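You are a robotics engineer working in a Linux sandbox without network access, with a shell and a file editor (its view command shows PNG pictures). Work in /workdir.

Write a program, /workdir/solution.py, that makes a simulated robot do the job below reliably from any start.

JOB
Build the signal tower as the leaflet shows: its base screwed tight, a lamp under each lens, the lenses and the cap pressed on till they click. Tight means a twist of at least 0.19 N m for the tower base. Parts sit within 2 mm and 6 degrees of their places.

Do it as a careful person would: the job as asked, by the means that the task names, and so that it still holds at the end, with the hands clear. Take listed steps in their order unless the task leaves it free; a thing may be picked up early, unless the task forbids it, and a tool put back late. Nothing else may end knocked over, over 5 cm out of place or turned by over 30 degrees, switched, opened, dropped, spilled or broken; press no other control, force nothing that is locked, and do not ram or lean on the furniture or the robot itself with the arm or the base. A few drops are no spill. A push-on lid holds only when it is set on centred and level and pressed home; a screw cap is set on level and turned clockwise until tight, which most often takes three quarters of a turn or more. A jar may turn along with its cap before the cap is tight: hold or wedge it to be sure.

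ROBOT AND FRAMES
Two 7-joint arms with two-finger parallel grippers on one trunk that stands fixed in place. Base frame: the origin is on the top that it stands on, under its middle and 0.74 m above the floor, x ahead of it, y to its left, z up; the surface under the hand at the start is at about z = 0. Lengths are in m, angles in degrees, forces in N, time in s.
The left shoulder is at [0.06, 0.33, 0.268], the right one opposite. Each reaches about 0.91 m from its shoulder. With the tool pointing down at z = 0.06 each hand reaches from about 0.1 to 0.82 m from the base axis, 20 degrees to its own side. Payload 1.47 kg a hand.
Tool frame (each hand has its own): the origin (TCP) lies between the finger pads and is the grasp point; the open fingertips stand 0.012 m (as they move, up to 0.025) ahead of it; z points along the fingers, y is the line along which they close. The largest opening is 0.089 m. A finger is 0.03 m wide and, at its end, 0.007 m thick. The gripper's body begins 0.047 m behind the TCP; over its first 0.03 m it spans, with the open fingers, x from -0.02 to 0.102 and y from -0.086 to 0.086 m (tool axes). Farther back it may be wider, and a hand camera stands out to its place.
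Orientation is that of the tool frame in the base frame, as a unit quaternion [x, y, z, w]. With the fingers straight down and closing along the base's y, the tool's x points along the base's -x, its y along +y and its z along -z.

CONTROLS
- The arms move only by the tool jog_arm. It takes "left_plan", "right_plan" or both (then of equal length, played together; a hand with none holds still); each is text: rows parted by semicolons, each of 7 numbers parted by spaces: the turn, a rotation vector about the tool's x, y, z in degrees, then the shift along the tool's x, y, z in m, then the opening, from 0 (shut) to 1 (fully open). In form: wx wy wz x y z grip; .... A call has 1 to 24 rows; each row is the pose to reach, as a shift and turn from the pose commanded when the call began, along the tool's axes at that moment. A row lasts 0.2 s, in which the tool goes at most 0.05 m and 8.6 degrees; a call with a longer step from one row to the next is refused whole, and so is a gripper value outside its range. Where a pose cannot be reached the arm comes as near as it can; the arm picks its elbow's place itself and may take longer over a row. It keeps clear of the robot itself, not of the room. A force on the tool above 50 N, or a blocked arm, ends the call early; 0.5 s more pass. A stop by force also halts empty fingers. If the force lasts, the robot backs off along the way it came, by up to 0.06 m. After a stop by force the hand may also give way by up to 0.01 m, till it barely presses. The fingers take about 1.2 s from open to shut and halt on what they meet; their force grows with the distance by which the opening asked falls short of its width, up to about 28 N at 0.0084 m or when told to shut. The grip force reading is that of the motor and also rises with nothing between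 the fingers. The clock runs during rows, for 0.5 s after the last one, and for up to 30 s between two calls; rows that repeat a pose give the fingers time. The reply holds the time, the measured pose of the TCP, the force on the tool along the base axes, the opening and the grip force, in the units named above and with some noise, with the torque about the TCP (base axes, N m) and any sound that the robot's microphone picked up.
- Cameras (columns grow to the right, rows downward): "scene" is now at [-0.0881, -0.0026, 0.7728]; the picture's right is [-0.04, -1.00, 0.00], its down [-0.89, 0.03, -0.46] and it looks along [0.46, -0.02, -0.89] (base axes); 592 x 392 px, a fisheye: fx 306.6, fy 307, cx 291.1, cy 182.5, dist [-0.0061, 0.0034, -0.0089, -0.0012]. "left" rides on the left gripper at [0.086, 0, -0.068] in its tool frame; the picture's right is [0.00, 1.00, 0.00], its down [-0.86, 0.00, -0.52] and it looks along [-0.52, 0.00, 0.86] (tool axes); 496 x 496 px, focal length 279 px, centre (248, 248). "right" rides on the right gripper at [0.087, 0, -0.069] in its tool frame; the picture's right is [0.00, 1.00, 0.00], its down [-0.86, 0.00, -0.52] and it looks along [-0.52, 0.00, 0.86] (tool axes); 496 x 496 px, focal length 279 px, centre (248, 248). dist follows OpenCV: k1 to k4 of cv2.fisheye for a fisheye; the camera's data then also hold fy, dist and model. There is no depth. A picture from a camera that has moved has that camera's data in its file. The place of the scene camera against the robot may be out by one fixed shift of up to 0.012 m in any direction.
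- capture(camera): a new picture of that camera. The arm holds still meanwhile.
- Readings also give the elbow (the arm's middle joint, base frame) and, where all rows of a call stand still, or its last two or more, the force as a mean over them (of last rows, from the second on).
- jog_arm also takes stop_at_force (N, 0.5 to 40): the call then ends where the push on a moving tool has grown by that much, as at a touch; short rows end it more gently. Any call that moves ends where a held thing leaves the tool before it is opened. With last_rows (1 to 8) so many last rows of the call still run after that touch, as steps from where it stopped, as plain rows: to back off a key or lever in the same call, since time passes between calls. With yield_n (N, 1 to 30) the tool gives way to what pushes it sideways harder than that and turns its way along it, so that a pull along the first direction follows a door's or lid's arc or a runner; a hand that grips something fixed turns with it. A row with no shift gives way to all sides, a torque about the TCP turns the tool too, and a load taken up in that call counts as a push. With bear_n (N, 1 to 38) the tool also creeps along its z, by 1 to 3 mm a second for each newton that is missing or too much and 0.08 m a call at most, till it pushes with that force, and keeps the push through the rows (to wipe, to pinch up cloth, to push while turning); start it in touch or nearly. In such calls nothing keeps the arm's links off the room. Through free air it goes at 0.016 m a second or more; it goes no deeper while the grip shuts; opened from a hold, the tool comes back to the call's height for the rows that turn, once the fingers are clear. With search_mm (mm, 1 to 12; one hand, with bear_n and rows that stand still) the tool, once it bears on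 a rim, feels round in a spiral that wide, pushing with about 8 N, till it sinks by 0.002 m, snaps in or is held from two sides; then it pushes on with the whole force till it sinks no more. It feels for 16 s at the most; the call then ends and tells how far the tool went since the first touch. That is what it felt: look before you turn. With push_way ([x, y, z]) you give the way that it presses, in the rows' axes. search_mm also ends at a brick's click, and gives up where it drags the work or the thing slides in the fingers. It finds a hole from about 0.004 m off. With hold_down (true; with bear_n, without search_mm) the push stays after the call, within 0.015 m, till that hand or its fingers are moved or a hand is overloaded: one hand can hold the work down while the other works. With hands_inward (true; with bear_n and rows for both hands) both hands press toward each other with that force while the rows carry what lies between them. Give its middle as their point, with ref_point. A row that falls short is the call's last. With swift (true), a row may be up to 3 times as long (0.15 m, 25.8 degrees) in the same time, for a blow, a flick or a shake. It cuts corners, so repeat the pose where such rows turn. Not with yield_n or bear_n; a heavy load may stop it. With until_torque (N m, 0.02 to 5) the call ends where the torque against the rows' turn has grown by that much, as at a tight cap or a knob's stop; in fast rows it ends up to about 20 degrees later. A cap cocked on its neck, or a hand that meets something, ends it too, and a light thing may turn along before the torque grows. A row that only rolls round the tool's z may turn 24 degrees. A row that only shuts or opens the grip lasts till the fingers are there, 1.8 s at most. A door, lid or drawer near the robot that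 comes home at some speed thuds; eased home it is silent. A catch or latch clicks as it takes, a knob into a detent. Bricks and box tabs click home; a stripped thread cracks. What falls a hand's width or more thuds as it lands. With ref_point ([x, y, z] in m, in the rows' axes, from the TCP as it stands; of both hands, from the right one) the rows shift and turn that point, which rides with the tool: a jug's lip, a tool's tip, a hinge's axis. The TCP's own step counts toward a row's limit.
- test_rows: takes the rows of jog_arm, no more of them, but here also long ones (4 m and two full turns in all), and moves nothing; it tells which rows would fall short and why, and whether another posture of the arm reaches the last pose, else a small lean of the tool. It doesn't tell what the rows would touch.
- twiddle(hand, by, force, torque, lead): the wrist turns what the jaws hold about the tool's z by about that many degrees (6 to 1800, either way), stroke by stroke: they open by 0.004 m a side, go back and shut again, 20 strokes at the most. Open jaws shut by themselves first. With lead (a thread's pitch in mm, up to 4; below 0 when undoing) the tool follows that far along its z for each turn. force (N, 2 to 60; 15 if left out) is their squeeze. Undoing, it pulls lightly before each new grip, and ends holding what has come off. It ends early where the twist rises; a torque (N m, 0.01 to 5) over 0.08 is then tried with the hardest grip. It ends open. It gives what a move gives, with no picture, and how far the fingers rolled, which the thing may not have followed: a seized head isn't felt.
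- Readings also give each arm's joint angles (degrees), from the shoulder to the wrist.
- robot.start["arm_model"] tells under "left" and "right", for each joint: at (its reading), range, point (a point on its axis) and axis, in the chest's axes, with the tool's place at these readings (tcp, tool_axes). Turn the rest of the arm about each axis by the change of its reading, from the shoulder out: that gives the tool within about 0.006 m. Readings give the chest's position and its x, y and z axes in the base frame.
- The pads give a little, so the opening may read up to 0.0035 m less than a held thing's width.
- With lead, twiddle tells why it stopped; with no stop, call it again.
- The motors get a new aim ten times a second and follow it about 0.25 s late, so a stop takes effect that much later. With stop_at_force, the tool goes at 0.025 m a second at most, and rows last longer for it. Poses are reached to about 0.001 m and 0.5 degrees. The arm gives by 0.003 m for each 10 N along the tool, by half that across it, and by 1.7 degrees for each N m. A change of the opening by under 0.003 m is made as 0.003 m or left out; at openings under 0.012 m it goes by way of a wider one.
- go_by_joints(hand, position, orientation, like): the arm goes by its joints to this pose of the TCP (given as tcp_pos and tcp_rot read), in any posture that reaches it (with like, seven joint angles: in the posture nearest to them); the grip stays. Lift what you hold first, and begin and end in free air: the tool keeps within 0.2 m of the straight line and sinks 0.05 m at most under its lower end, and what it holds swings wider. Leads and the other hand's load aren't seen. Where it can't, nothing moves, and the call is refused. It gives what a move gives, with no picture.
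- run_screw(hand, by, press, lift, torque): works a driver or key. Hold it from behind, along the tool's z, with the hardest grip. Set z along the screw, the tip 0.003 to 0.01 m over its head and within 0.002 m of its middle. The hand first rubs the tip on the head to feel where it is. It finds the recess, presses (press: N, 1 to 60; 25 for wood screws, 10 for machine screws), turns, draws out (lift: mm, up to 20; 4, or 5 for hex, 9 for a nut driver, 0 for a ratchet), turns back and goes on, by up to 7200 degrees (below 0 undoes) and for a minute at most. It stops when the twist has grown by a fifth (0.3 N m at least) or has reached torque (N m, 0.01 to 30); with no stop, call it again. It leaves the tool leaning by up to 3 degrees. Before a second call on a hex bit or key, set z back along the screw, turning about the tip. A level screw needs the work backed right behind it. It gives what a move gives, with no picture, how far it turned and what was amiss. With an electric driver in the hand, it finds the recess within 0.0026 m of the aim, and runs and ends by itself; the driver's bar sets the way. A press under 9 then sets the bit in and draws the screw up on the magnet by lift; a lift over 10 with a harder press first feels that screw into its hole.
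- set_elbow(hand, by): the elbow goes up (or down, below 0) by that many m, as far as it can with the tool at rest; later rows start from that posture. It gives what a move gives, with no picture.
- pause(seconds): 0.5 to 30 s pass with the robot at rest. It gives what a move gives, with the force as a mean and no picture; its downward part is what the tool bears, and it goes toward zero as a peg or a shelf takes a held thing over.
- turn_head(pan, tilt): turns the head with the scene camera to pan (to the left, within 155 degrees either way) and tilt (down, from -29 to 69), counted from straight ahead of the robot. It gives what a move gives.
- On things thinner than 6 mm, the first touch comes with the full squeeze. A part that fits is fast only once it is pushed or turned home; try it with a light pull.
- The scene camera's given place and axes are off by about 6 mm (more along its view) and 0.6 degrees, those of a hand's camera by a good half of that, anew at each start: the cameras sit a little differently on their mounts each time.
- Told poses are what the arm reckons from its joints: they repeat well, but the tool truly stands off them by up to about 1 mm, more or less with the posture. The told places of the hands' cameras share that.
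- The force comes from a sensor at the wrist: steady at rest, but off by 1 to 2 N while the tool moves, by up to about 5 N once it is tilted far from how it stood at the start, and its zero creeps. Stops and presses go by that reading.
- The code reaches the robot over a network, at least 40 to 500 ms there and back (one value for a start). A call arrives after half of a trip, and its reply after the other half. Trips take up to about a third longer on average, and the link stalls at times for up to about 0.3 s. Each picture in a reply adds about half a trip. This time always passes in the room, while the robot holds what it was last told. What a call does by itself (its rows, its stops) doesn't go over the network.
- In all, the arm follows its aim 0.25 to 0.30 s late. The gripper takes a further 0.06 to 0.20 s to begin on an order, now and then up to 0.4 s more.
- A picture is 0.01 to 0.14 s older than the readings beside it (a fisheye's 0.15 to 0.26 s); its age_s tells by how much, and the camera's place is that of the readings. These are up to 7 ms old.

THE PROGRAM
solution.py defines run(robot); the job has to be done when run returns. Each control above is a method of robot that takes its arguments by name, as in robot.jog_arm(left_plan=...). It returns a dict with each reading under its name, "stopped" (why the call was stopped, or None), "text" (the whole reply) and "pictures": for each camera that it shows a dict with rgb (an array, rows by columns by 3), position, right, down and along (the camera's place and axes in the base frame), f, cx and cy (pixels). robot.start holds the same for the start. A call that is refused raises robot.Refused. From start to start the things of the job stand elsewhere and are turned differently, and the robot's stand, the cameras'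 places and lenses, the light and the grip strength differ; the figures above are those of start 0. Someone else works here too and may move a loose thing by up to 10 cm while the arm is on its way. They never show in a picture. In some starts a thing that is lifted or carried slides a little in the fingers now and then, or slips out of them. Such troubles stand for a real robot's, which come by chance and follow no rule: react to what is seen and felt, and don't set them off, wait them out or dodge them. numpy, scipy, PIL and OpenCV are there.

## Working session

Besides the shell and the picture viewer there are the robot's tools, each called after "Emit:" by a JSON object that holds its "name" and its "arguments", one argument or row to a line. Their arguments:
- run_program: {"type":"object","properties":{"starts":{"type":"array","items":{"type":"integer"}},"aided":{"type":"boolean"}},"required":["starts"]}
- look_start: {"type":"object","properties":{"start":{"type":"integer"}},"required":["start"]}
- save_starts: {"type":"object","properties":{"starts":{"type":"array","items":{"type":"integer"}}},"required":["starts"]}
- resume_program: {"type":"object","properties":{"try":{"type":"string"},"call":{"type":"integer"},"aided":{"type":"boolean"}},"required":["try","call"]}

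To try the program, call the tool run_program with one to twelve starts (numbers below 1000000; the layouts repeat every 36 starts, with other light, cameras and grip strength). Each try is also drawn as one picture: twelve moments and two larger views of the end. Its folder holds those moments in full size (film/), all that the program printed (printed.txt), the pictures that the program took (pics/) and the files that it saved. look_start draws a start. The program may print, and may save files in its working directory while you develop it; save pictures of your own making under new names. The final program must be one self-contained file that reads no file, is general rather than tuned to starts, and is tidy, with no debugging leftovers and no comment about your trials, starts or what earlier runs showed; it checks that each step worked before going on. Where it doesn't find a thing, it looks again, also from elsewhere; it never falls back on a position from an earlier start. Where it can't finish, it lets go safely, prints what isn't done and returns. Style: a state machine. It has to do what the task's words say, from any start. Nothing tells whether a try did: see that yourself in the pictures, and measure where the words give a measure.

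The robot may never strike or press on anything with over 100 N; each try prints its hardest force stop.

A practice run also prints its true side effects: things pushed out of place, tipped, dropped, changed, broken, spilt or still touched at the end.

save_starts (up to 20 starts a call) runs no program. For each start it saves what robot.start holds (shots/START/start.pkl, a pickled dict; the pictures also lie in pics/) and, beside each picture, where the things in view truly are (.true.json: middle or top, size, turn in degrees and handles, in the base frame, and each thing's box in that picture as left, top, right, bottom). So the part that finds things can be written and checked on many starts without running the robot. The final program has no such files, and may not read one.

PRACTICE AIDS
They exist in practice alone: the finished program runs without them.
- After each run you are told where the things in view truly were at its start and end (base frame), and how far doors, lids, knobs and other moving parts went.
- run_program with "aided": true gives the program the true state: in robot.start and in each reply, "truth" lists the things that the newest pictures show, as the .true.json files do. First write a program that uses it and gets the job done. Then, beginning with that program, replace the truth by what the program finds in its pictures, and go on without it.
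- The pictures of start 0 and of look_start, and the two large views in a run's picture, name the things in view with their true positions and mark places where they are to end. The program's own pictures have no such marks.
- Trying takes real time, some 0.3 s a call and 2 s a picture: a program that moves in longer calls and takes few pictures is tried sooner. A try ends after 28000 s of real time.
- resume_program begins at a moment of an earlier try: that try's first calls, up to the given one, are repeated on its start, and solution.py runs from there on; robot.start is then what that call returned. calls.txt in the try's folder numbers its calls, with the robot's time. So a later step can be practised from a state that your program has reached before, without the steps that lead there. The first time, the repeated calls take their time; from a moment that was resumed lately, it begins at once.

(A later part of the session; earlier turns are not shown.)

```bash
cd /workdir && cat src/motion.py && cat src/dev.py && cat build.sh
```

```text
# ---------------------------------------------------------------------------- the hands

FULL_GAP, SHOULDER_HEIGHT, WRIST_LENGTH = 0.0888, 0.268, 0.247
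NEAREST_WRIST, FARTHEST_WRIST, WIDEST_TURN = 0.212, 0.60, 130
ROW_SHIFT, ROW_TURN, ROWS_A_CALL = 0.03, 8.0, 24
SIDE_GIVE, PUSH_STEP = 0.00035, 0.0012       # m for each N from the side; m down
PARK_POSTURE = [35, -40, -20, 135, -12, 80, 20]


class Trouble(Exception):
    """A move or a check went wrong; the message says what."""


@dataclass(frozen=True, eq=False)
class Pose:
    """A pose of the tool: its camera lies toward the azimuth turn, and it leans to that side."""
    point: np.ndarray
    turn: float
    lean: float = 0.0
    roll: float = 0.0

    @property
    def axes(self):
        return Rotation.from_euler("ZYX", [self.turn, self.lean, self.roll + 180], degrees=True).as_matrix()

    @property
    def wrist(self):
        return self.to_base([0, 0, -WRIST_LENGTH])

    def to_base(self, local):
        return self.point + np.asarray(local) @ self.axes.T

    def shifted(self, shift):
        return replace(self, point=self.point + shift)

    def at_height(self, z):
        return replace(self, point=np.r_[self.point[:2], z])

    def toward(self, other, share):
        return Pose(*(a + share * (b - a) for a, b in zip(astuple(self), astuple(other))))

    def wound_like(self, turn):
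        """The same pose, with its turn counted within half a turn of this one."""
        return replace(self, turn=turn + wrap(self.turn - turn))

    def with_point(self, local, point):
        """This pose, shifted so that a point of the tool's frame comes to the given point."""
        return self.shifted(point - self.to_base(local))

    def holds(self, part):
        """The part in the tool's frame."""
        return part.moved((part.centre - self.point) @ self.axes, part.axis @ self.axes)

    def carries(self, load):
        """A part given in the tool's frame, in the base frame."""
        return load.moved(self.to_base(load.centre), self.axes @ load.axis)


def line(start, end, shift=ROW_SHIFT, turn=ROW_TURN):
    """Evenly spaced poses after start, up to end."""
    swing = np.linalg.norm(np.subtract(astuple(end)[1:], astuple(start)[1:]))
    count = int(max(np.linalg.norm(end.point - start.point) / shift, swing / turn)) + 1
    return [start.toward(end, share) for share in np.arange(1, count + 1) / count]


def tip_reach(gap):
    """How far the fingertips stand ahead of the TCP at this opening."""
    return float(np.interp(gap, [0, 0.018, 0.036, 0.05, 0.0707, 0.0888],
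                           [0.0245, 0.0254, 0.0245, 0.0231, 0.0186, 0.012]))


def hand_points(*gaps):
    """Points on the hand's surface in the tool's frame, with the fingers at each of these openings."""
    finger = ((0, 0), (0.007, 0), (0.010, 0.010), (0.013, 0.020), (0.018, 0.040), (0.030, 0.048), (0.045, 0.056))
    points = [(x, side * (gap / 2 + out), tip_reach(gap) - back) for gap in gaps for side in (1, -1)
              for x in np.linspace(-0.015, 0.015, 5) for out, back in finger]
    points += [(x, y, -0.047) for x in np.linspace(-0.02, 0.104, 7) for y in np.linspace(-0.045, 0.045, 5)]
    wrist = [circle(np.array([0, 0, z]), 0.05, count=12) for z in np.arange(-0.08, -0.31, -0.04)]
    return np.vstack([points] + wrist)


class Hand:
    """One arm with its gripper and camera."""

    def __init__(self, side, robot, readings):
        self.side, self.robot, self.readings = side, robot, readings
        self.shoulder = PEDESTALS[side] + SHOULDER_HEIGHT * UP
        self.sign = np.sign(self.shoulder[1])
        self.parking = Pose(np.array([0.30, 0.40 * self.sign, 0.34]), 0.0)
        self.mount = np.zeros(6)
        self.opening = FULL_GAP
        self.load = None            # the held part, in the tool's frame
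        self.aim = self.pose        # the commanded pose, from which rows count
        self.heard = ""

    def reading(self, name):
        return np.array(self.readings[f"{self.side}_{name}"], float)

    @property
    def gap(self):
        return float(self.reading("finger_gap"))

    @property
    def pose(self):
        turn, lean, roll = Rotation.from_quat(self.reading("tcp_rot")).as_euler("ZYX", degrees=True)
        return Pose(self.reading("tcp_pos"), turn, lean, wrap(roll - 180))

    def call(self, control, **arguments):
        try:
            reply = getattr(self.robot, control)(**arguments)
        except self.robot.Refused as refusal:
            raise Trouble(f"{control} was refused: {refusal}") from refusal
        self.readings.update(reply)
        self.heard += reply["text"].partition("heard:")[2].partition("\n")[0]
        return reply

    def look(self):
        picture = self.call("capture", camera=self.side)["pictures"][self.side]
        return View(picture, self.mount, self.gap, holding=self.load is not None)

    def drive(self, control, **arguments):
        """Runs a control that picks its own way."""
        stopped = self.call(control, hand=self.side, **arguments)["stopped"]
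        self.aim = self.pose
        return stopped

    def jog(self, poses, **options):
        """Goes through these poses; returns why it was stopped, or None."""
        for first in range(0, len(poses), ROWS_A_CALL):
            part, axes = poses[first:first + ROWS_A_CALL], self.aim.axes
            rows = [np.r_[Rotation.from_matrix(axes.T @ pose.axes).as_rotvec(degrees=True),
                          (pose.point - self.aim.point) @ axes, self.opening / FULL_GAP] for pose in part]
            plan = ";".join(" ".join(f"{value:.6f}" for value in row) for row in rows)
            stopped = self.call("jog_arm", **{f"{self.side}_plan": plan}, **options)["stopped"]
            self.aim = self.pose if stopped else part[-1]
            if stopped:
                return stopped
        return None

    def way_to(self, pose, shift=ROW_SHIFT):
        return line(self.unwound(self.aim), self.unwound(pose), shift)

    def follow(self, poses):
        """Goes through these poses in free air and checks that it has arrived."""
        goal = poses[-1]
        for _ in range(3):
            stopped = self.jog(poses + [goal] * 2)
            if stopped:
                raise Trouble(f"the {self.side} arm was stopped: {stopped}")
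            here = self.pose.wound_like(goal.turn)
            if max(np.linalg.norm(here.point - goal.point), np.linalg.norm(here.wrist - goal.wrist) / 2) < 0.0018:
                self.aim = goal.toward(here, 0.25)
                return
            self.aim = here
            poses = self.way_to(goal)
        raise Trouble(f"the {self.side} arm fell short")

    def move(self, pose):
        self.follow(self.way_to(pose))

    def rise(self, height):
        self.move(self.aim.shifted(height * UP))

    def feel(self, z, force=3.0, pace=0.0008):
        """Goes gently down to this height; tells whether it met something on the way."""
        goal = self.aim.at_height(z)
        if not self.jog(self.way_to(goal, pace), stop_at_force=force):
            return False
        self.aim = goal.at_height(self.pose.point[2])
        return True

    def push(self, z, force):
        """Pushes down with this force, to this height at most, and eases off again.

        It gives way to the side all along, so a chamfer can guide it and the tower isn't levered.
        """
        zero = self.reading("ft_force")
        self.feel(z)
        for _ in range(40):
            felt = self.reading("ft_force") - zero
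            if felt[2] > force or self.pose.point[2] < z + 0.001:
                break
            if self.jog([self.aim.shifted(np.r_[SIDE_GIVE * felt[:2], -PUSH_STEP])] * 3):
                break
        self.ease()

    def ease(self):
        """Takes the load off the arm by commanding the place where the tool really is."""
        goal = replace(self.aim, point=self.pose.point)
        self.jog(self.way_to(goal, 0.002) + [goal] * 2)

    def set_opening(self, opening):
        self.opening = opening
        self.jog([self.aim])

    def has_load(self):
        return self.load is not None and abs(self.gap - 2 * self.load.shape.radius) < 0.004

    def points(self):
        """Points on the hand and on what it holds, in the tool's frame."""
        points = hand_points(self.gap)
        return points if self.load is None else np.vstack([points, self.load.outline()])

    def outward(self, pose):
        """The turn at which the wrist's last joint is in the middle of its range."""
        return azimuth(pose.wrist - self.shoulder)

    def unwound(self, pose):
        return pose.wound_like(self.outward(pose))

    def strain(self, pose):
        """A cost that grows as the pose nears the limits of the arm."""
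        reach = np.linalg.norm(pose.wrist - self.shoulder)
        turn = abs(wrap(pose.turn - self.outward(pose)))
        return ((turn / 70) ** 2 + 10 * max(turn - WIDEST_TURN, 0)
                + 4000 * max(NEAREST_WRIST - reach, 0) + 4000 * max(reach - FARTHEST_WRIST, 0))

    def travel(self, goal, clearance):
        """Goes to the goal, up and over whatever stands in the way, no higher than needed."""
        start, goal = self.unwound(self.aim), self.unwound(goal)
        way = [start] + line(start, goal, ROW_SHIFT / 2, ROW_TURN / 2)
        points = self.points()
        needed = []
        for pose in way:
            clear = clearance.depth(pose.to_base(points), 0.016) + 0.015
            room = np.sqrt(max(NEAREST_WRIST ** 2 - apart(pose.wrist, self.shoulder) ** 2, 0))
            folded = room + SHOULDER_HEIGHT - pose.wrist[2] if room else 0
            needed.append(pose.point[2] + max(clear, folded, 0))
        needed = ndimage.maximum_filter1d(np.minimum(needed, 0.42), 3)
        heights = np.minimum(np.maximum.accumulate(needed), np.maximum.accumulate(needed[::-1])[::-1])
        corners = [pose.at_height(z) for pose, z in zip(way, heights)]
        corners = [start] + corners[:-1:2] + [corners[-1], goal]
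        self.follow([pose for a, b in zip(corners, corners[1:]) for pose in line(a, b, 1.5 * ROW_SHIFT, 8.4)])

    def reset_posture(self):
        """Goes to the parking place by its joints, which also brings the elbow up and out."""
        x, y, _ = self.aim.point
        self.jog(self.way_to(replace(self.aim, point=np.array([min(x, 0.38), y, 0.36]))))
        self.drive("go_by_joints", position=self.parking.point.tolist(), like=PARK_POSTURE,
                   orientation=Rotation.from_matrix(self.parking.axes).as_quat().tolist())


# ======================================================================= development harness
import pickle, time, traceback
np.set_printoptions(suppress=True, precision=1, linewidth=220)
LOG = open("log.txt", "w", buffering=1)
def log(*a): print(*a, file=LOG)
_KN = {'plug-in lamp':'lamp','tower cap':'cap','tower base':'base','green lens':'green','blue lens':'blue','red lens':'red','orange lens':'orange','weighted tower foot':'foot'}
class Spy:
    def __init__(s, robot):
        s.robot, s.n, s.job, s.Refused, s.start, s.state = robot, 0, None, robot.Refused, robot.start, ""
    def __getattr__(s, name):
        def call(**k):
            s.n += 1
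            try: r = getattr(s.robot, name)(**k)
            except s.robot.Refused as e:
                log(f" #{s.n} {name} REFUSED {e}"); raise
            h = s.job.hand; side = k.get("hand") or k.get("camera") or ("left" if "left_plan" in k else "right")
            if name == "capture":
                h = [x for x in s.job.hands if x.side == side][0]
                load = h.load and (h.load.kind, h.load.centre, h.load.axis)
                p = dict(r["pictures"][side]); ok, p["rgb"] = cv2.imencode(".png", p["rgb"])
                pickle.dump(dict(pic=p, truth=r.get("truth"), side=side, mount=h.mount, gap=h.gap, load=load, state=s.state, tower=list(s.job.room.tower),
                                 pos=h.reading("tcp_pos"), rot=h.reading("tcp_rot")), open(f"v{s.n:04d}.pkl", "wb"))
                extra = ""
                for t in r.get("truth") or []:
                    if t["name"] in _KN:
                        c = np.array(t["centre"])
                        if h.load is not None and _KN[t["name"]] == h.load.kind and np.linalg.norm(c - h.pose.to_base(h.load.centre)) < 0.02:
                            extra += f" HELD true-believed {((c - h.pose.point) @ h.pose.axes - h.load.centre) * 1000} tilt {t['tilt']}"
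                        elif s.job.room.foot and apart(c, s.job.room.foot.centre) < 0.03 and s.state in ("INSPECT", "EXAMINE", "CARRY") and (c[2] > s.job.room.tower_top() - 0.03 or t['tilt'] or 'foot' in t['name']):
                            extra += f" {_KN[t['name']]}{np.round(c * 1000).astype(int).tolist()}" + (f"T{t['tilt']}" if t['tilt'] else "") + (f"y{t['yaw']:.0f}" if 'foot' in t['name'] else "")
                log(f" #{s.n} look {side}{extra}")
            else:
                text = [x[:300] for x in r["text"].split("\n") if x.strip() and not x.startswith(("left_", "right_", "chest", "head", "time_s", "left joints", "right joints"))]
                opts = {a: b for a, b in k.items() if "plan" not in a and a not in ("hand", "like", "orientation", "position")}
                rows = k.get(side + "_plan", "").count(";") + 1
                if side + "_tcp_pos" in r:
                    ax = Rotation.from_quat(r[side + "_tcp_rot"]).as_matrix()
                    log(f" #{s.n} t{r['time_s']:.0f} {name[:3]} {side[0]} r{rows} {opts or ''} p{np.array(r[side + '_tcp_pos']) * 1000} y{wrap(azimuth(ax[:, 1]) + 90):.0f} l{-np.degrees(np.arcsin(ax[2, 0])):.0f} F{np.array(r[side + '_ft_force'])} Tz{r[side + '_wrist_torque'][2]:.2f} g{r[side + '_finger_gap'] * 1000:.1f}",
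                        np.round(r[side + "_joint angles"]).astype(int).tolist() if rows > 6 or name != "jog_arm" else "", text or "")
                else: log(f" #{s.n} {name}", {a: b for a, b in r.items()})
            return r
        return call
LAST, _tri = [], triangulate
def triangulate(*a):
    LAST.append(_tri(*a)); return LAST[-1]
class DevJob(Job):
    def step(s, state):
        s.spy.state = state.name
        log(f"== {state.name} {s.wanted if len(s.room.tower) < 10 else ''} #{s.spy.n}")
        t = time.process_time()
        try: nxt = Job.step(s, state)
        except Trouble as e:
            log("!! TROUBLE", e); print(f"#{s.spy.n} {state.name} {len(s.room.tower)}: {str(e)[:150]}"); raise
        if state.name in ("SURVEY", "SEARCH") or (state.name == "APPROACH" and nxt.name != "GRIP"):
            log("   parts", [(p.kind, np.round(p.centre * 1000).astype(int).tolist(), "U" if p.upright else f"L{azimuth(p.axis):.0f}" if p.lying else "I", round(float(p.quality), 2)) for p in s.room.parts])
        if state.name == "SURVEY":
            cv2.imwrite("map.png", np.uint8(np.clip(np.sqrt(s.room.heights() / 0.2), 0, 1) * 255).T[::-1, ::-1]); cv2.imwrite("map_sorts.png", (s.room.sorts * 28).T[::-1, ::-1])
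        if state.name == "CALIBRATE": log("   mounts", [np.r_[h.mount[:3] * 1000, np.degrees(h.mount[3:]) * 10] for h in s.hands])
        if state.name == "APPROACH": log("   part", s.part.kind, s.part.centre * 1000, s.part.axis, "->", nxt.name)
        if state.name == "CARRY": log("   axis", s.room.foot.centre * 1000)
        if state.name == "INSPECT": log("   found", LAST and (LAST[-1] and (LAST[-1].kind, LAST[-1].centre * 1000)), "axis", s.room.foot.centre * 1000, "->", nxt.name)
        if time.process_time() - t > 3: log("   cpu", round(time.process_time() - t, 1))
        return nxt
def run(robot):
    spy = Spy(robot); job = spy.job = DevJob(spy); job.spy = spy
    try: job.run()
    except Exception: traceback.print_exc(); log(traceback.format_exc())
    print("calls", spy.n, "time", job.hand.readings["time_s"])
#!/bin/bash
# build.sh [dev]  -> solution.py
cd /workdir
cat src/vision.py src/room.py src/motion.py src/job.py > tmp/sol.py
cp tmp/sol.py solution.py
if [ "$1" = dev ]; then cat src/dev.py >> solution.py; fi
python3 -c "import ast;ast.parse(open('solution.py').read())" && wc -l solution.py
```

```bash
cd /workdir && cat src/vision.py
```

```text
"""Builds the signal tower: base, four times a lamp and a lens, then the cap.

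Lengths are in m, angles in degrees, forces in N; places are in the robot's base frame.
"""
from dataclasses import astuple, dataclass, field, replace
from enum import Enum, auto
from itertools import permutations

import cv2
import numpy as np
from scipy import ndimage
from scipy.optimize import least_squares
from scipy.spatial.transform import Rotation

# ---------------------------------------------------------------------------- the kit

LEAFLET = ("base", "lamp", "green", "lamp", "blue", "lamp", "orange", "lamp", "red", "cap")

UP = np.array([0.0, 0.0, 1.0])
PLATE_HALF, PLATE_TOP, STUD_RADIUS, STUD_TOP = 0.070, 0.014, 0.009, 0.034
BASE_SEAT, BASE_LOOSE, THREAD_PITCH = 0.020, 0.028, 0.0025
BOLT_CIRCLE, BOLT_RADIUS, BOLT_TOP = 0.0764, 0.0047, 0.016
RING_RADIUS, SPIGOT, SOCKET_DEPTH = 0.0091, 0.006, 0.010
TRAY_FLOOR, TRAY_RIM = 0.004, 0.013

# What a pixel shows.
WOOD, YELLOW, DARK, GREY, WHITE, GREEN, BLUE, RED, ORANGE, UNSEEN = range(10)
LENS_COLOURS = {GREEN: "green", BLUE: "blue", RED: "red", ORANGE: "orange"}

# How well each sort of pixel (columns, as above) agrees with each surface of a part (rows).
NOTHING, BLACK, WALL, PLAIN, LEDS, METAL, MIXED = range(7)
AGREEMENT = np.float32([
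    [0, 0, 0, 0, 0, 0, 0, 0, 0, 0],
    [-0.8, -1.2, 1, 0.8, -0.5, -0.5, -0.5, -0.5, -0.5, 0],
    [-0.2, -0.2, 0.6, 0.3, -1, 1, 1, 1, 1, 0],
    [-0.7, -2, -0.5, 0.7, 1, -1, -1, -1, -1, 0],
    [0, -0.1, -0.3, 0.4, 0.6, -1, -1, -1, -0.3, 0],
    [-0.1, -0.1, 0.3, 0.9, 0.6, -1, -1, -1, -0.3, 0],
    [0.8, 0.8, 0.6, 0.6, 0.3, -0.5, -0.5, -0.5, 0.3, 0]])


@dataclass(frozen=True)
class Shape:
    """A round part; each section is (from, to, radius, side, lower face, upper face)."""
    height: float
    radius: float
    sections: tuple
    mark: tuple             # height and radius of the circles by which it is measured, the top one first
    grip_depth: float       # how far the fingertips reach down from its top


SHAPES = {
    "base": Shape(0.040, 0.025, ((0, 0.034, 0.025, WALL, BLACK, BLACK),
                                 (0.034, 0.040, 0.021, BLACK, BLACK, BLACK)),
                  ((0.0402, RING_RADIUS),), 0.026),
    "lens": Shape(0.044, 0.025, ((0, 0.033, 0.025, WALL, WALL, BLACK),
                                 (0.033, 0.038, 0.025, BLACK, BLACK, BLACK),
                                 (0.038, 0.044, 0.021, BLACK, BLACK, BLACK)),
                  ((0.0442, RING_RADIUS),), 0.030),
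    "lamp": Shape(0.032, 0.009, ((0, 0.010, 0.0065, METAL, METAL, METAL),
                                 (0.010, 0.029, 0.009, LEDS, PLAIN, PLAIN),
                                 (0.029, 0.032, 0.0085, PLAIN, PLAIN, PLAIN)),
                  ((0.0303, 0.0089), (0.011, 0.0089)), 0.016),
    "cap": Shape(0.020, 0.025, ((0, 0.020, 0.025, METAL, PLAIN, PLAIN),),
                 ((0.0180, 0.0238), (0.0, 0.025)), 0.013),
}


def heading(angle):
    """The level unit vector at this azimuth."""
    return np.array([np.cos(np.radians(angle)), np.sin(np.radians(angle)), 0.0])


def azimuth(vector):
    return float(np.degrees(np.arctan2(vector[1], vector[0])))


def wrap(angle):
    return (angle + 180.0) % 360.0 - 180.0


def apart(a, b):
    """The level distance between two places."""
    return float(np.hypot(a[0] - b[0], a[1] - b[1]))


def circle(centre, radius, axis=UP, count=48):
    a = np.cross(axis, [1.0, 0, 0] if abs(axis[0]) < 0.7 else [0, 1.0, 0])
    a /= np.linalg.norm(a)
    turn = np.linspace(0, 2 * np.pi, count, endpoint=False)[:, None]
    return centre + radius * (np.cos(turn) * a + np.sin(turn) * np.cross(axis, a))


def rings(centre, *radii):
    return np.vstack([circle(centre, radius, count=24) for radius in radii])


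@dataclass(eq=False)
class Part:
    kind: str
    centre: np.ndarray
    axis: np.ndarray = field(default_factory=UP.copy)       # from its bottom to its top
    quality: float = 1.0
    wall: np.ndarray = field(default_factory=lambda: np.zeros(10))      # pixels seen of each sort

    @property
    def family(self):
        return self.kind if self.kind in ("lamp", "cap") else "socket"

    @property
    def shape(self):
        return SHAPES.get(self.kind, SHAPES["lens"])

    @property
    def upright(self):
        return self.axis[2] > 0.7

    @property
    def lying(self):
        return abs(self.axis[2]) <= 0.7

    @property
    def half_height(self):
        return self.shape.radius if self.lying else self.shape.height / 2

    @property
    def top(self):
        """Its highest point over its middle."""
        return self.centre + self.half_height * UP

    def at(self, height):
        """The point on its axis at this height above its own bottom."""
        return self.centre + self.axis * (height - self.shape.height / 2)

    def moved(self, centre, axis=None):
        return Part(self.kind, np.array(centre, float), self.axis if axis is None else axis,
                    self.quality, self.wall)

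    def identify(self, wall):
        """Takes its kind from what was seen of its wall; its top stays where it is."""
        top = self.top
        self.wall, self.kind = wall, wall_kind(wall)
        self.centre = top - self.half_height * UP

    def outline(self):
        return np.vstack([circle(self.at(height), section[2], self.axis, 24)
                          for section in self.shape.sections for height in section[:2]])

    def mark(self, wider=0.0):
        return np.vstack([circle(self.at(height), radius + wider, self.axis) for height, radius in self.shape.mark])


@dataclass
class Foot:
    centre: np.ndarray      # on the table, under the stud
    turn: float
    seen: dict = None       # the pixels of the bolts by which it was found

    def corners(self, radius, z):
        return np.array([self.centre + radius * heading(self.turn + 45 + 90 * k) + z * UP
                         for k in range(4)])

    def bolts(self):
        return self.corners(BOLT_CIRCLE, BOLT_TOP)

    def plate(self):
        return self.corners(PLATE_HALF * np.sqrt(2), PLATE_TOP)


# ---------------------------------------------------------------------------- pictures

PEDESTALS = {"left": np.array([0.06, 0.33, 0.0]), "right": np.array([0.06, -0.33, 0.0])}
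PEDESTAL_RADIUS, TRUNK_RADIUS = 0.066, 0.062
FINGER_ROW, PALM_ROW, HELD_ROW = 268, 425, 235
STATIONS = 72               # at so many places an edge is traced
LEAST_AGREEMENT = 0.45

MOUNT_SPREAD = np.array([0.003, 0.003, 0.007, 0.006, 0.006, 0.006])     # shift in m, turn in radians
WOOD_TINT = np.float32([1.0, 0.79, 0.57])

# Mixes of red, green and blue in which an edge stands out.
BRIGHTNESS = np.float32([0.33, 0.33, 0.33])
NEUTRALITY = np.float32([-0.5, 0.0, 1.0])
BRASS = np.float32([0.7, 0.3, -0.4])


def balance(rgb):
    """Takes the camera's colour cast out, with the table's wood as the measure."""
    image = rgb.astype(np.float32) + 1
    tint = (image / image[..., :1])[:FINGER_ROW:2, ::2].reshape(-1, 3)
    wood = (np.abs(tint - WOOD_TINT) < [1, 0.13, 0.17]).all(axis=1)
    if wood.sum() > 1000:
        image *= np.clip(WOOD_TINT / np.median(tint[wood], axis=0), 0.88, 1.12)
    return image


def classify(image):
    """Sorts the pixels by colour, with the table's own brightness as the measure."""
    image = cv2.GaussianBlur(image, (0, 0), 0.6)
    r, g, b = image.transpose(2, 0, 1)
    top = image.max(axis=2)
    saturation = 1 - image.min(axis=2) / top
    warm = (saturation > 0.3) & (r >= g) & (g > 0.66 * r) & (g > b)
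    light = top / (np.percentile(r[warm], 60) if warm.sum() > 2000 else 165.0)
    neutral = saturation < 0.26
    tests = [(light < 0.16, DARK),
             (g > 1.25 * np.maximum(r, b), GREEN),
             ((b > 1.5 * r) & (b > 1.25 * g), BLUE),
             ((g < 0.36 * r) & (b < 0.45 * r), RED),
             ((light < 0.3) | ((light < 0.45) & (saturation < 0.45)), DARK),
             ((g < 0.66 * r) & (b < 0.36 * r), ORANGE),
             (neutral & (light < 0.72), GREY),
             (neutral, WHITE),
             (b < 0.37 * r, YELLOW)]
    return np.select(*zip(*tests), WOOD).astype(np.uint8)


class View:
    """A hand camera's picture, with the camera's place corrected for how it sits on its mount."""

    def __init__(self, picture, mount, gap, holding=False):
        self.picture = picture
        self.rgb = balance(np.asarray(picture["rgb"]))
        self.f = picture["f"]
        self.middle = np.array([picture["cx"], picture["cy"]]) - 0.5
        axes = np.column_stack([picture["right"], picture["down"], picture["along"]])
        self.told_axes = Rotation.from_matrix(axes).as_matrix()
        self.set_mount(mount)
        rows, columns = np.indices(self.rgb.shape[:2])
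        aside = np.abs(columns - self.middle[0])
        self.hand = (rows > PALM_ROW) | ((rows > FINGER_ROW) & (aside > self.f * gap / 0.28 - 8))
        if holding:
            self.hand |= (rows > HELD_ROW) & (aside < self.f * gap / 0.2 + 10)
        self.sorts = classify(self.rgb)

    def set_mount(self, mount):
        self.origin = self.picture["position"] + self.told_axes @ mount[:3]
        self.axes = self.told_axes @ Rotation.from_rotvec(mount[3:]).as_matrix()

    def project(self, points):
        local = (np.asarray(points) - self.origin) @ self.axes
        return local[..., :2] / np.maximum(local[..., 2:], 0.01) * self.f + self.middle

    def locate(self, pixels, z):
        """Where the rays through these pixels meet the level plane at z."""
        flat = (np.asarray(pixels, float) - self.middle) / self.f
        rays = np.concatenate([flat, np.ones_like(flat[..., :1])], axis=-1) @ self.axes.T
        return self.origin + rays * (z - self.origin[2]) / np.minimum(rays[..., 2:], -0.05)

    def scale(self, point):
        """Pixels per metre at this point."""
        return self.f / max((point - self.origin) @ self.axes[:, 2], 0.01)

    def shows(self, points):
        """For each point, whether it lies in the picture and clear of the hand."""
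        u, v = np.round(self.project(points)).astype(int).T
        rows, columns = self.hand.shape
        inside = (u > 1) & (u < columns - 2) & (v > 1) & (v < rows - 2)
        return inside & ~self.hand[v.clip(0, rows - 1), u.clip(0, columns - 1)]

    def sample(self, image, points):
        u, v = np.moveaxis(self.project(points), -1, 0)
        return ndimage.map_coordinates(image, [v, u], order=0, mode="nearest")

    def share(self, sorts, points):
        """The share of the shown points whose pixels are of these sorts."""
        points = points[self.shows(points)]
        return np.isin(self.sample(self.sorts, points), sorts).mean() if len(points) else 0.0

    def cover(self, points, grow=0):
        """The pixels within the hull of these points."""
        mask = np.zeros(self.hand.shape, np.uint8)
        points = points[(points - self.origin) @ self.axes[:, 2] > 0.015]
        if len(points):
            fill_hull(mask, self.project(points), 1)
        return (cv2.dilate(mask, disc(grow)) if grow else mask) > 0


def on_table(places):
    """Whether these places lie where the hands work."""
    return (np.abs(places[..., 0] - 0.29) < 0.31) & (np.abs(places[..., 1]) < 0.66)


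def disc(radius):
    size = 2 * int(round(radius)) + 1
    return cv2.getStructuringElement(cv2.MORPH_ELLIPSE, (size, size))


def fill_hull(image, pixels, value):
    hull = cv2.convexHull(np.round(np.clip(pixels, -5000, 5000) * 16).astype(np.int32))
    cv2.fillConvexPoly(image, hull, int(value), shift=4)


def column(centre, radius, top):
    """Points that span an upright cylinder on the table."""
    foot = np.array([centre[0], centre[1], 0.0])
    return np.vstack([circle(foot + z * UP, radius) for z in np.linspace(0, top, 6)])


# ---------------------------------------------------------------------------- fine measures

def trace(view, points, colour, reach, ridge=False):
    """Finds the edge (or thin line) of a convex figure near where its points project.

    Returns the edge's pixels and its outward normals.
    """
    hull = cv2.convexHull(view.project(points).astype(np.float32))[:, 0].astype(float)
    hull = np.vstack([hull, hull[:1]])
    along = np.r_[0, np.cumsum(np.linalg.norm(np.diff(hull, axis=0), axis=1))]
    stations = np.linspace(0, along[-1], STATIONS, endpoint=False)
    guess = np.column_stack([np.interp(stations, along, hull[:, k]) for k in range(2)])
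    tangents = np.roll(guess, -1, axis=0) - np.roll(guess, 1, axis=0)
    normals = tangents[:, ::-1] * [1, -1] / (np.linalg.norm(tangents, axis=1)[:, None] + 1e-9)
    normals *= np.sign(np.sum(normals * (guess - guess.mean(axis=0))))

    step, pad = 0.2, 20
    offsets = np.arange(-int(reach / step) - pad, int(reach / step) + pad + 1) * step
    u, v = np.moveaxis(guess[:, None] + normals[:, None] * offsets[:, None], -1, 0)
    profiles = ndimage.map_coordinates(view.rgb @ colour, [v, u], order=1, cval=np.nan)
    width = max(0.8, along[-1] / 100) if ridge else 0.8
    response = -ndimage.gaussian_filter1d(profiles, width / step, axis=1, order=2 if ridge else 1)
    response = np.nan_to_num(response[:, pad:-pad], nan=0.0)
    best = response.argmax(axis=1)
    strength = response.max(axis=1)
    good = (best > 0) & (best < response.shape[1] - 1) & (strength > 0.3 * np.median(strength))
    return (guess + normals * offsets[best + pad][:, None])[good], normals[good]


def misfit(view, points, edge):
    """How far each traced pixel lies outside the figure that these points span."""
    pixels, normals = edge
    return np.sum(pixels * normals, axis=1) - (normals @ view.project(points).T).max(axis=1)


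def fit_figure(view, figure, start, colour, ridge=False):
    """Fits figure(parameters) to its edge; returns them and the share of the edge that agrees."""
    values = np.array(start, float)
    for reach in (5.0, 3.0, 2.0):
        edge = trace(view, figure(values), colour, reach, ridge)
        if len(edge[0]) < 15:
            return values, 0.0
        values = least_squares(lambda trial: misfit(view, figure(trial), edge), values, loss="cauchy",
                               f_scale=reach / 5, x_scale=0.001, max_nfev=20).x
    points = figure(values)
    return values, np.sum(np.abs(misfit(view, points, edge)) < 0.5 + 0.0003 * view.scale(points[0])) / STATIONS


def shows_face(view, part):
    """Whether the picture has the colour of the part's top face where that would be."""
    height, radius = part.shape.mark[0]
    if part.family == "socket":
        return view.share((DARK, GREY), rings(part.at(height), 0.013, 0.017)) > 0.8
    return view.share((GREY, WHITE), rings(part.at(height), 0.25 * radius, 0.7 * radius)) > 0.8


def fit_part(view, part, ways):
    """The part, shifted along these two ways to fit its brass ring or its outline in the picture.

    Its quality is the share of that edge which agrees.
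    """
    def placed(v):
        return part.moved(part.centre + v[:2] @ ways)

    socket = part.family == "socket"
    values, agreement = fit_figure(view, lambda v: placed(v).mark(v[2]), np.zeros(3),
< truncated lines 366-371 >
...t."""
    found = fit_part(view, part, np.eye(3)[:2])
    return found if shows_face(view, found) else replace(found, quality=0.0)


def best_of(parts):
    return max(parts, key=lambda part: part.quality)


def find_slide(view, part):
    """How far an upright part has slid down in the fingers; none if the picture doesn't tell."""
    found = best_of(fit_part(view, part.moved(part.centre - slide * UP), np.array([UP, view.axes[:, 0]]))
                    for slide in np.arange(-0.002, 0.0141, 0.002))
    return part.centre[2] - found.centre[2] if found.quality > LEAST_AGREEMENT else 0.0


def find_bolts(view):
    """The places of the small bright discs on a dark ground."""
    grey = cv2.GaussianBlur(view.rgb @ BRIGHTNESS, (0, 0), 0.8)
    size = BOLT_RADIUS * view.f / (view.origin[2] - BOLT_TOP)
    ground = cv2.morphologyEx(grey, cv2.MORPH_OPEN, disc(1.7 * size + 1))
    spots = (grey > 1.4 * ground + 6) & np.isin(view.sorts, (DARK, GREY, WHITE, WOOD)) & ~view.hand
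    _, _, boxes, middles = cv2.connectedComponentsWithStats(spots.astype(np.uint8))
    bolts = []
    for box, middle in zip(boxes[1:], middles[1:]):
        place = view.locate(middle, BOLT_TOP)
        expected = cv2.contourArea(view.project(circle(place, BOLT_RADIUS)).astype(np.float32))
        if (0.4 * expected < box[4] < 2.2 * expected + 20 and on_table(place)
                and view.shows(rings(place, 1.3 * BOLT_RADIUS)).all()
                and view.share((DARK, GREY), rings(place, 2.1 * BOLT_RADIUS)) > 0.7):
            values, agreement = fit_figure(view, lambda v: circle(np.r_[v[:2], BOLT_TOP], v[2]),
                                           np.r_[place[:2], BOLT_RADIUS], BRIGHTNESS)
            if agreement > 0.6:
                bolts.append(np.r_[values[:2], BOLT_TOP])
    return bolts


def find_foot(view):
    """The foot, by the bolts in the corners of its dark plate; None if it isn't seen."""
    bolts = find_bolts(view)
    best, best_score = None, 0.0
    for a, b in permutations(bolts, 2):
        side = apart(a, b)
        if abs(side / (BOLT_CIRCLE * np.sqrt(2)) - 1) > 0.09:
            continue
        turn = azimuth(b - a)
        foot = Foot((a + b) / 2 * [1, 1, 0] + side / 2 * heading(turn + 90), turn)
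        foot.seen = {number: view.project(bolt) for bolt in bolts
                     for number, corner in enumerate(foot.corners(side / np.sqrt(2), BOLT_TOP))
                     if apart(bolt, corner) < 0.005}
        darkness = view.share((DARK, GREY), rings(foot.centre + PLATE_TOP * UP, 0.045, 0.062))
        printed = view.share((WHITE,), rings(foot.centre, 1.5 * PLATE_HALF)) > 0.5
        score = len(foot.seen) + darkness
        if darkness > (0.5 if len(foot.seen) > 2 else 0.7) and score > best_score and not printed:
            best, best_score = foot, score
    if not best:
        return None

    def errors(v):
        corners = view.project(Foot(np.r_[v[:2], 0], v[2]).bolts())
        return np.concatenate([corners[number] - pixel for number, pixel in best.seen.items()])

    v = least_squares(errors, np.r_[best.centre[:2], best.turn], x_scale=[0.001, 0.001, 1]).x
    return Foot(np.r_[v[:2], 0], v[2], best.seen)


def calibrate(views):
    """How the camera sits on its mount, from several views of the foot's bolts.

    Returns the correction and the foot, or None if the views don't agree.
    """
    feet = [find_foot(view) for view in views]
    if sum(foot is not None for foot in feet) < 3:
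        return None
    first = next(foot for foot in feet if foot)
    sightings = []
    for view, foot in zip(views, feet):
        if foot:
            quarters = round((foot.turn - first.turn) / 90)
            sightings += [(view, (number + quarters) % 4, pixel) for number, pixel in foot.seen.items()]

    def errors(v):
        for view in views:
            view.set_mount(v[:6])
        bolts = Foot(np.r_[v[6:8], 0], v[8]).bolts()
        misses = [view.project(bolts[number]) - pixel for view, number, pixel in sightings]
        return np.r_[np.concatenate(misses), 0.3 * v[:6] / MOUNT_SPREAD]

    fit = least_squares(errors, np.r_[np.zeros(6), first.centre[:2], first.turn], loss="soft_l1",
                        f_scale=0.5, x_scale=np.r_[MOUNT_SPREAD, 0.003, 0.003, 1])
    if np.sqrt(np.mean(fit.fun[:-6] ** 2)) > 0.9:
        return None
    return fit.x[:6], Foot(np.r_[fit.x[6:8], 0], fit.x[8])


# ---------------------------------------------------------------------------- finding parts

def draw(view, part, margin=0):
    """The part's surfaces as this view would show them, and the drawing's top left pixel."""
    height = (view.origin - part.at(0)) @ part.axis
    rims = [(view.project(circle(part.at(s[0]), s[2], part.axis, 24)),
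             view.project(circle(part.at(s[1]), s[2], part.axis, 24)), s) for s in part.shape.sections]
    pixels = np.vstack([np.vstack(rim[:2]) for rim in rims])
    corner = np.floor(pixels.min(axis=0)).astype(int) - margin
    size = np.minimum(np.ceil(pixels.max(axis=0)).astype(int) + margin + 1 - corner, 300)
    image = np.zeros(size[::-1], np.uint8)
    for low, high, section in sorted(rims, key=lambda rim: -abs(sum(rim[2][:2]) / 2 - height)):
        fill_hull(image, np.vstack([low, high]) - corner, section[3])
        if height > section[1]:
            fill_hull(image, high - corner, section[5])
        elif height < section[0]:
            fill_hull(image, low - corner, section[4])
    if part.family == "socket" and height > part.shape.height:
        ring = circle(part.at(part.shape.height), RING_RADIUS + 0.001, part.axis, 24)
        fill_hull(image, view.project(ring) - corner, MIXED)
    return image, corner


def window(image, corner, size, blank):
    """A cut from the image, filled up with blank where it runs over the border."""
    return cv2.warpAffine(image, np.float32([[1, 0, -corner[0]], [0, 1, -corner[1]]]),
                          (int(size[0]), int(size[1])), flags=cv2.INTER_NEAREST, borderValue=blank)


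def match(view, sorts, part, reach):
    """Slides the part's drawing over the picture; returns the part where it agrees best.

    Its quality is the agreeing area, with that of its own end face as 1.
    """
    drawing, corner = draw(view, part)
    patch = window(sorts, corner - reach, np.array(drawing.shape[::-1]) + 2 * reach, UNSEEN)
    scores = sum(cv2.matchTemplate(AGREEMENT[surface][patch], np.float32(drawing == surface),
                                   cv2.TM_CCORR) for surface in np.unique(drawing) if surface)
    _, score, _, shift = cv2.minMaxLoc(scores)
    found = part.moved(view.locate(view.project(part.centre) + shift - reach, part.centre[2]))
    found.quality = score / (np.pi * (part.shape.radius * view.scale(found.centre)) ** 2)
    return found


def find_circles(view, image, z, edges, hidden, least):
    """The middles of level circles at this height, best first, each with a score up to 1.

    Each edge is a radius, negative where the image is darker inside it than outside.
    """
    step = 0.001
    reach = int(1.3 * max(view.origin[2] - z, 0.05) / step)
    corner = np.r_[view.origin[:2] - reach * step, z]
    span = np.float32([[0, 0], [1, 0], [1, 1], [0, 1]]) * 20 + reach
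    warp = cv2.getPerspectiveTransform(
        span, view.project(corner + np.c_[span, np.zeros(4)] * step).astype(np.float32))
    flags = cv2.INTER_LINEAR | cv2.WARP_INVERSE_MAP
    level = cv2.GaussianBlur(cv2.warpPerspective(image, warp, (2 * reach,) * 2, flags=flags), (0, 0), 0.8)
    shown = cv2.warpPerspective(np.uint8(~hidden), warp, (2 * reach,) * 2, flags=flags)
    slopes = np.gradient(level)
    weight = cv2.erode(shown, disc(2)) / np.sqrt(slopes[0] ** 2 + slopes[1] ** 2 + 0.03 ** 2)

    half = int(np.abs(edges).max() / step) + 3
    offsets = np.mgrid[-half:half + 1, -half:half + 1]
    distance = np.hypot(*offsets) + 1e-6
    rims = [np.exp(-((distance - abs(edge) / step) / 0.8) ** 2) for edge in edges]
    inward = -sum(np.sign(edge) * rim / rim.sum() for edge, rim in zip(edges, rims)) / len(edges)
    scores = sum(cv2.filter2D(slope * weight, -1, np.float32(inward * offset / distance))
                 for slope, offset in zip(slopes, offsets))
    peaks = np.argwhere((scores > least) & (scores == cv2.dilate(scores, np.ones((15, 15)))))
    return sorted(((scores[row, col], corner + np.array([col, row, 0]) * step) for row, col in peaks),
                  key=lambda found: -found[0])


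def find_tops(view, sample, hidden):
    """Upright parts like the sample and at its height, by their round tops."""
    red, _, blue = np.log(view.rgb + 20).transpose(2, 0, 1)
    height, radius = sample.shape.mark[0]
    if sample.family == "socket":
        image, edges = red, (0.0016 - radius, 0.0016 + radius)
    else:
        image, edges = blue - 0.7 * red, (radius,)
    least = {"socket": 0.45, "cap": 0.55, "lamp": 0.76}[sample.family]
    parts = [Part(sample.kind, sample.centre + top - sample.at(height), quality=score)
             for score, top in find_circles(view, image, sample.at(height)[2], edges, hidden, least)]
    return [part for part in parts if shows_face(view, part)
            and view.share((WHITE,), rings(part.at(height), part.shape.radius + 0.006)) < 0.4]


def find_upright(view, hidden):
    """The parts that stand upright on the table or on a tray."""
    parts = []
    for kind in ("lens", "cap", "lamp"):
        for part in find_tops(view, Part(kind, (TRAY_FLOOR + SHAPES[kind].height) / 2 * UP), hidden):
            if all(apart(part.centre, other.centre) > other.shape.radius + 0.005 for other in parts):
                parts.append(part)
    return parts


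def spot(view, part, within):
    """The measured place of an upright part that is expected within this distance, or None."""
    near = [measure(view, found) for found in find_tops(view, part, view.hand)
            if apart(found.centre, part.centre) < within]
    return next((found for found in near if found.quality > LEAST_AGREEMENT), None)


def triangulate(above, aslant, part, within):
    """Like spot, with a second view that gives the part's height too."""
    first = spot(above, part, within)
    if not first:
        return None
    height = part.shape.mark[0][0]
    top = first.at(height)
    ray = (top - above.origin) / (top - above.origin)[2]
    second = best_of(measure(aslant, first.moved(first.centre + rise * ray))
                     for rise in np.arange(-0.010, 0.0141, 0.002))
    pixels = np.r_[above.project(top), aslant.project(second.at(height))]
    fit = least_squares(lambda point: np.r_[above.project(point), aslant.project(point)] - pixels, top, x_scale=0.001)
    if second.quality < LEAST_AGREEMENT or np.abs(fit.fun).max() > 4:
        return None
    return replace(second, centre=first.centre - top + fit.x)


def fit_fallen(view, sorts, kind, pixel):
    """The fallen part of this kind that best explains the picture round a pixel."""
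    def attempt(axis):
        part = Part(kind, np.zeros(3), axis)
        part.centre = view.locate(pixel, TRAY_FLOOR / 2 + part.half_height)
        return match(view, sorts, part, int(0.015 * view.scale(part.centre)) + 2)

    part = best_of(attempt(heading(angle)) for angle in range(0, 360, 20))
    part = best_of(match(view, sorts, part.moved(part.centre, heading(azimuth(part.axis) + turn)), 3)
                   for turn in range(-16, 17, 4))
    return best_of([part, attempt(-UP)])


def stands_free(view, sorts, part):
    """Whether the part is seen whole, with mostly table or tray round it."""
    if not view.shows(part.outline()).all():
        return False
    size = view.scale(part.centre)
    halo = view.cover(part.outline(), 0.012 * size) & ~view.cover(part.outline(), 0.004 * size)
    around = sorts[halo & (sorts != UNSEEN)]
    return len(around) > 0.5 * halo.sum() and np.isin(around, (WOOD, YELLOW)).mean() > 0.8


def find_fallen(view, sorts):
    """The parts that lie on their sides or stand on their heads."""
    parts = []
    searches = (("lens", (DARK, GREEN, BLUE, RED, ORANGE), 0.016),
                ("cap", (GREY, WHITE), 0.012), ("lamp", (GREY, WHITE), 0.007))
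    for kind, own, radius in searches:
        size = radius * view.f / view.origin[2]
        share = cv2.GaussianBlur(np.float32(np.isin(sorts, own)), (0, 0), 0.6 * size)
        share *= cv2.blur(np.float32(np.isin(sorts, own)), (int(8 * size),) * 2) < 0.35
        for _ in range(4):
            _, peak, _, pixel = cv2.minMaxLoc(share)
            if peak < 0.35:
                break
            cv2.circle(share, pixel, int(3 * size), 0, -1)
            part = fit_fallen(view, sorts, kind, pixel)
            if part.quality > (0.5 if kind == "lamp" else 0.25) and stands_free(view, sorts, part):
                parts.append(part)
                sorts[view.cover(part.outline(), 3)] = UNSEEN
    return parts


def find_parts(view, fixtures, foot):
    """All loose parts that the view shows; fixtures are the outlines of known other things."""
    rows, columns = np.indices(view.hand.shape)
    places = view.locate(np.dstack([columns, rows]), 0.02)
    hidden = view.hand | ~on_table(places)
    hidden |= np.linalg.norm(places - view.origin, axis=2) > 1.5 * view.origin[2]
    for outline in fixtures:
        hidden |= view.cover(outline, 2)
    parts = find_upright(view, hidden)

    sorts = view.sorts.copy()
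    if foot:
        sorts[view.cover(foot.plate(), 3) & np.isin(sorts, (DARK, GREY))] = WOOD
        for bolt in foot.bolts():
            hidden |= view.cover(circle(bolt, BOLT_RADIUS + 0.003), 1)
    for part in parts:
        hidden |= view.cover(part.outline(), 0.004 * view.scale(part.centre))
    sorts[hidden] = UNSEEN
    parts += find_fallen(view, sorts)

    for part in parts:
        if part.family == "socket":
            part.identify(see_wall(view, part, [other for other in parts if other is not part]))
    return parts


def see_wall(view, part, others):
    """The area in square millimetres that the view shows of each sort on the part's wall."""
    sorts = np.where(view.hand, UNSEEN, view.sorts).astype(np.uint8)
    for other in others:
        if np.linalg.norm(other.centre - view.origin) < np.linalg.norm(part.centre - view.origin):
            sorts[view.cover(other.outline(), 2)] = UNSEEN
    drawing, corner = draw(view, part)
    size = 0.001 * view.scale(part.centre)
    wall = cv2.erode(np.uint8(drawing == WALL), disc(1.5 * size), borderValue=0) > 0
    counts = np.bincount(window(sorts, corner, drawing.shape[::-1], UNSEEN)[wall], minlength=10)
    return counts / size ** 2


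def wall_kind(wall):
    """Tells the base and the lenses apart by what is seen of their wall; "lens" if too little."""
    sort = max(LENS_COLOURS, key=lambda s: wall[s] * (2 if s == RED else 1))
    seen = wall[:UNSEEN].sum()
    if wall[sort] > max(25, 0.25 * seen):
        return LENS_COLOURS[sort]
    return "base" if seen > 120 else "lens"
```

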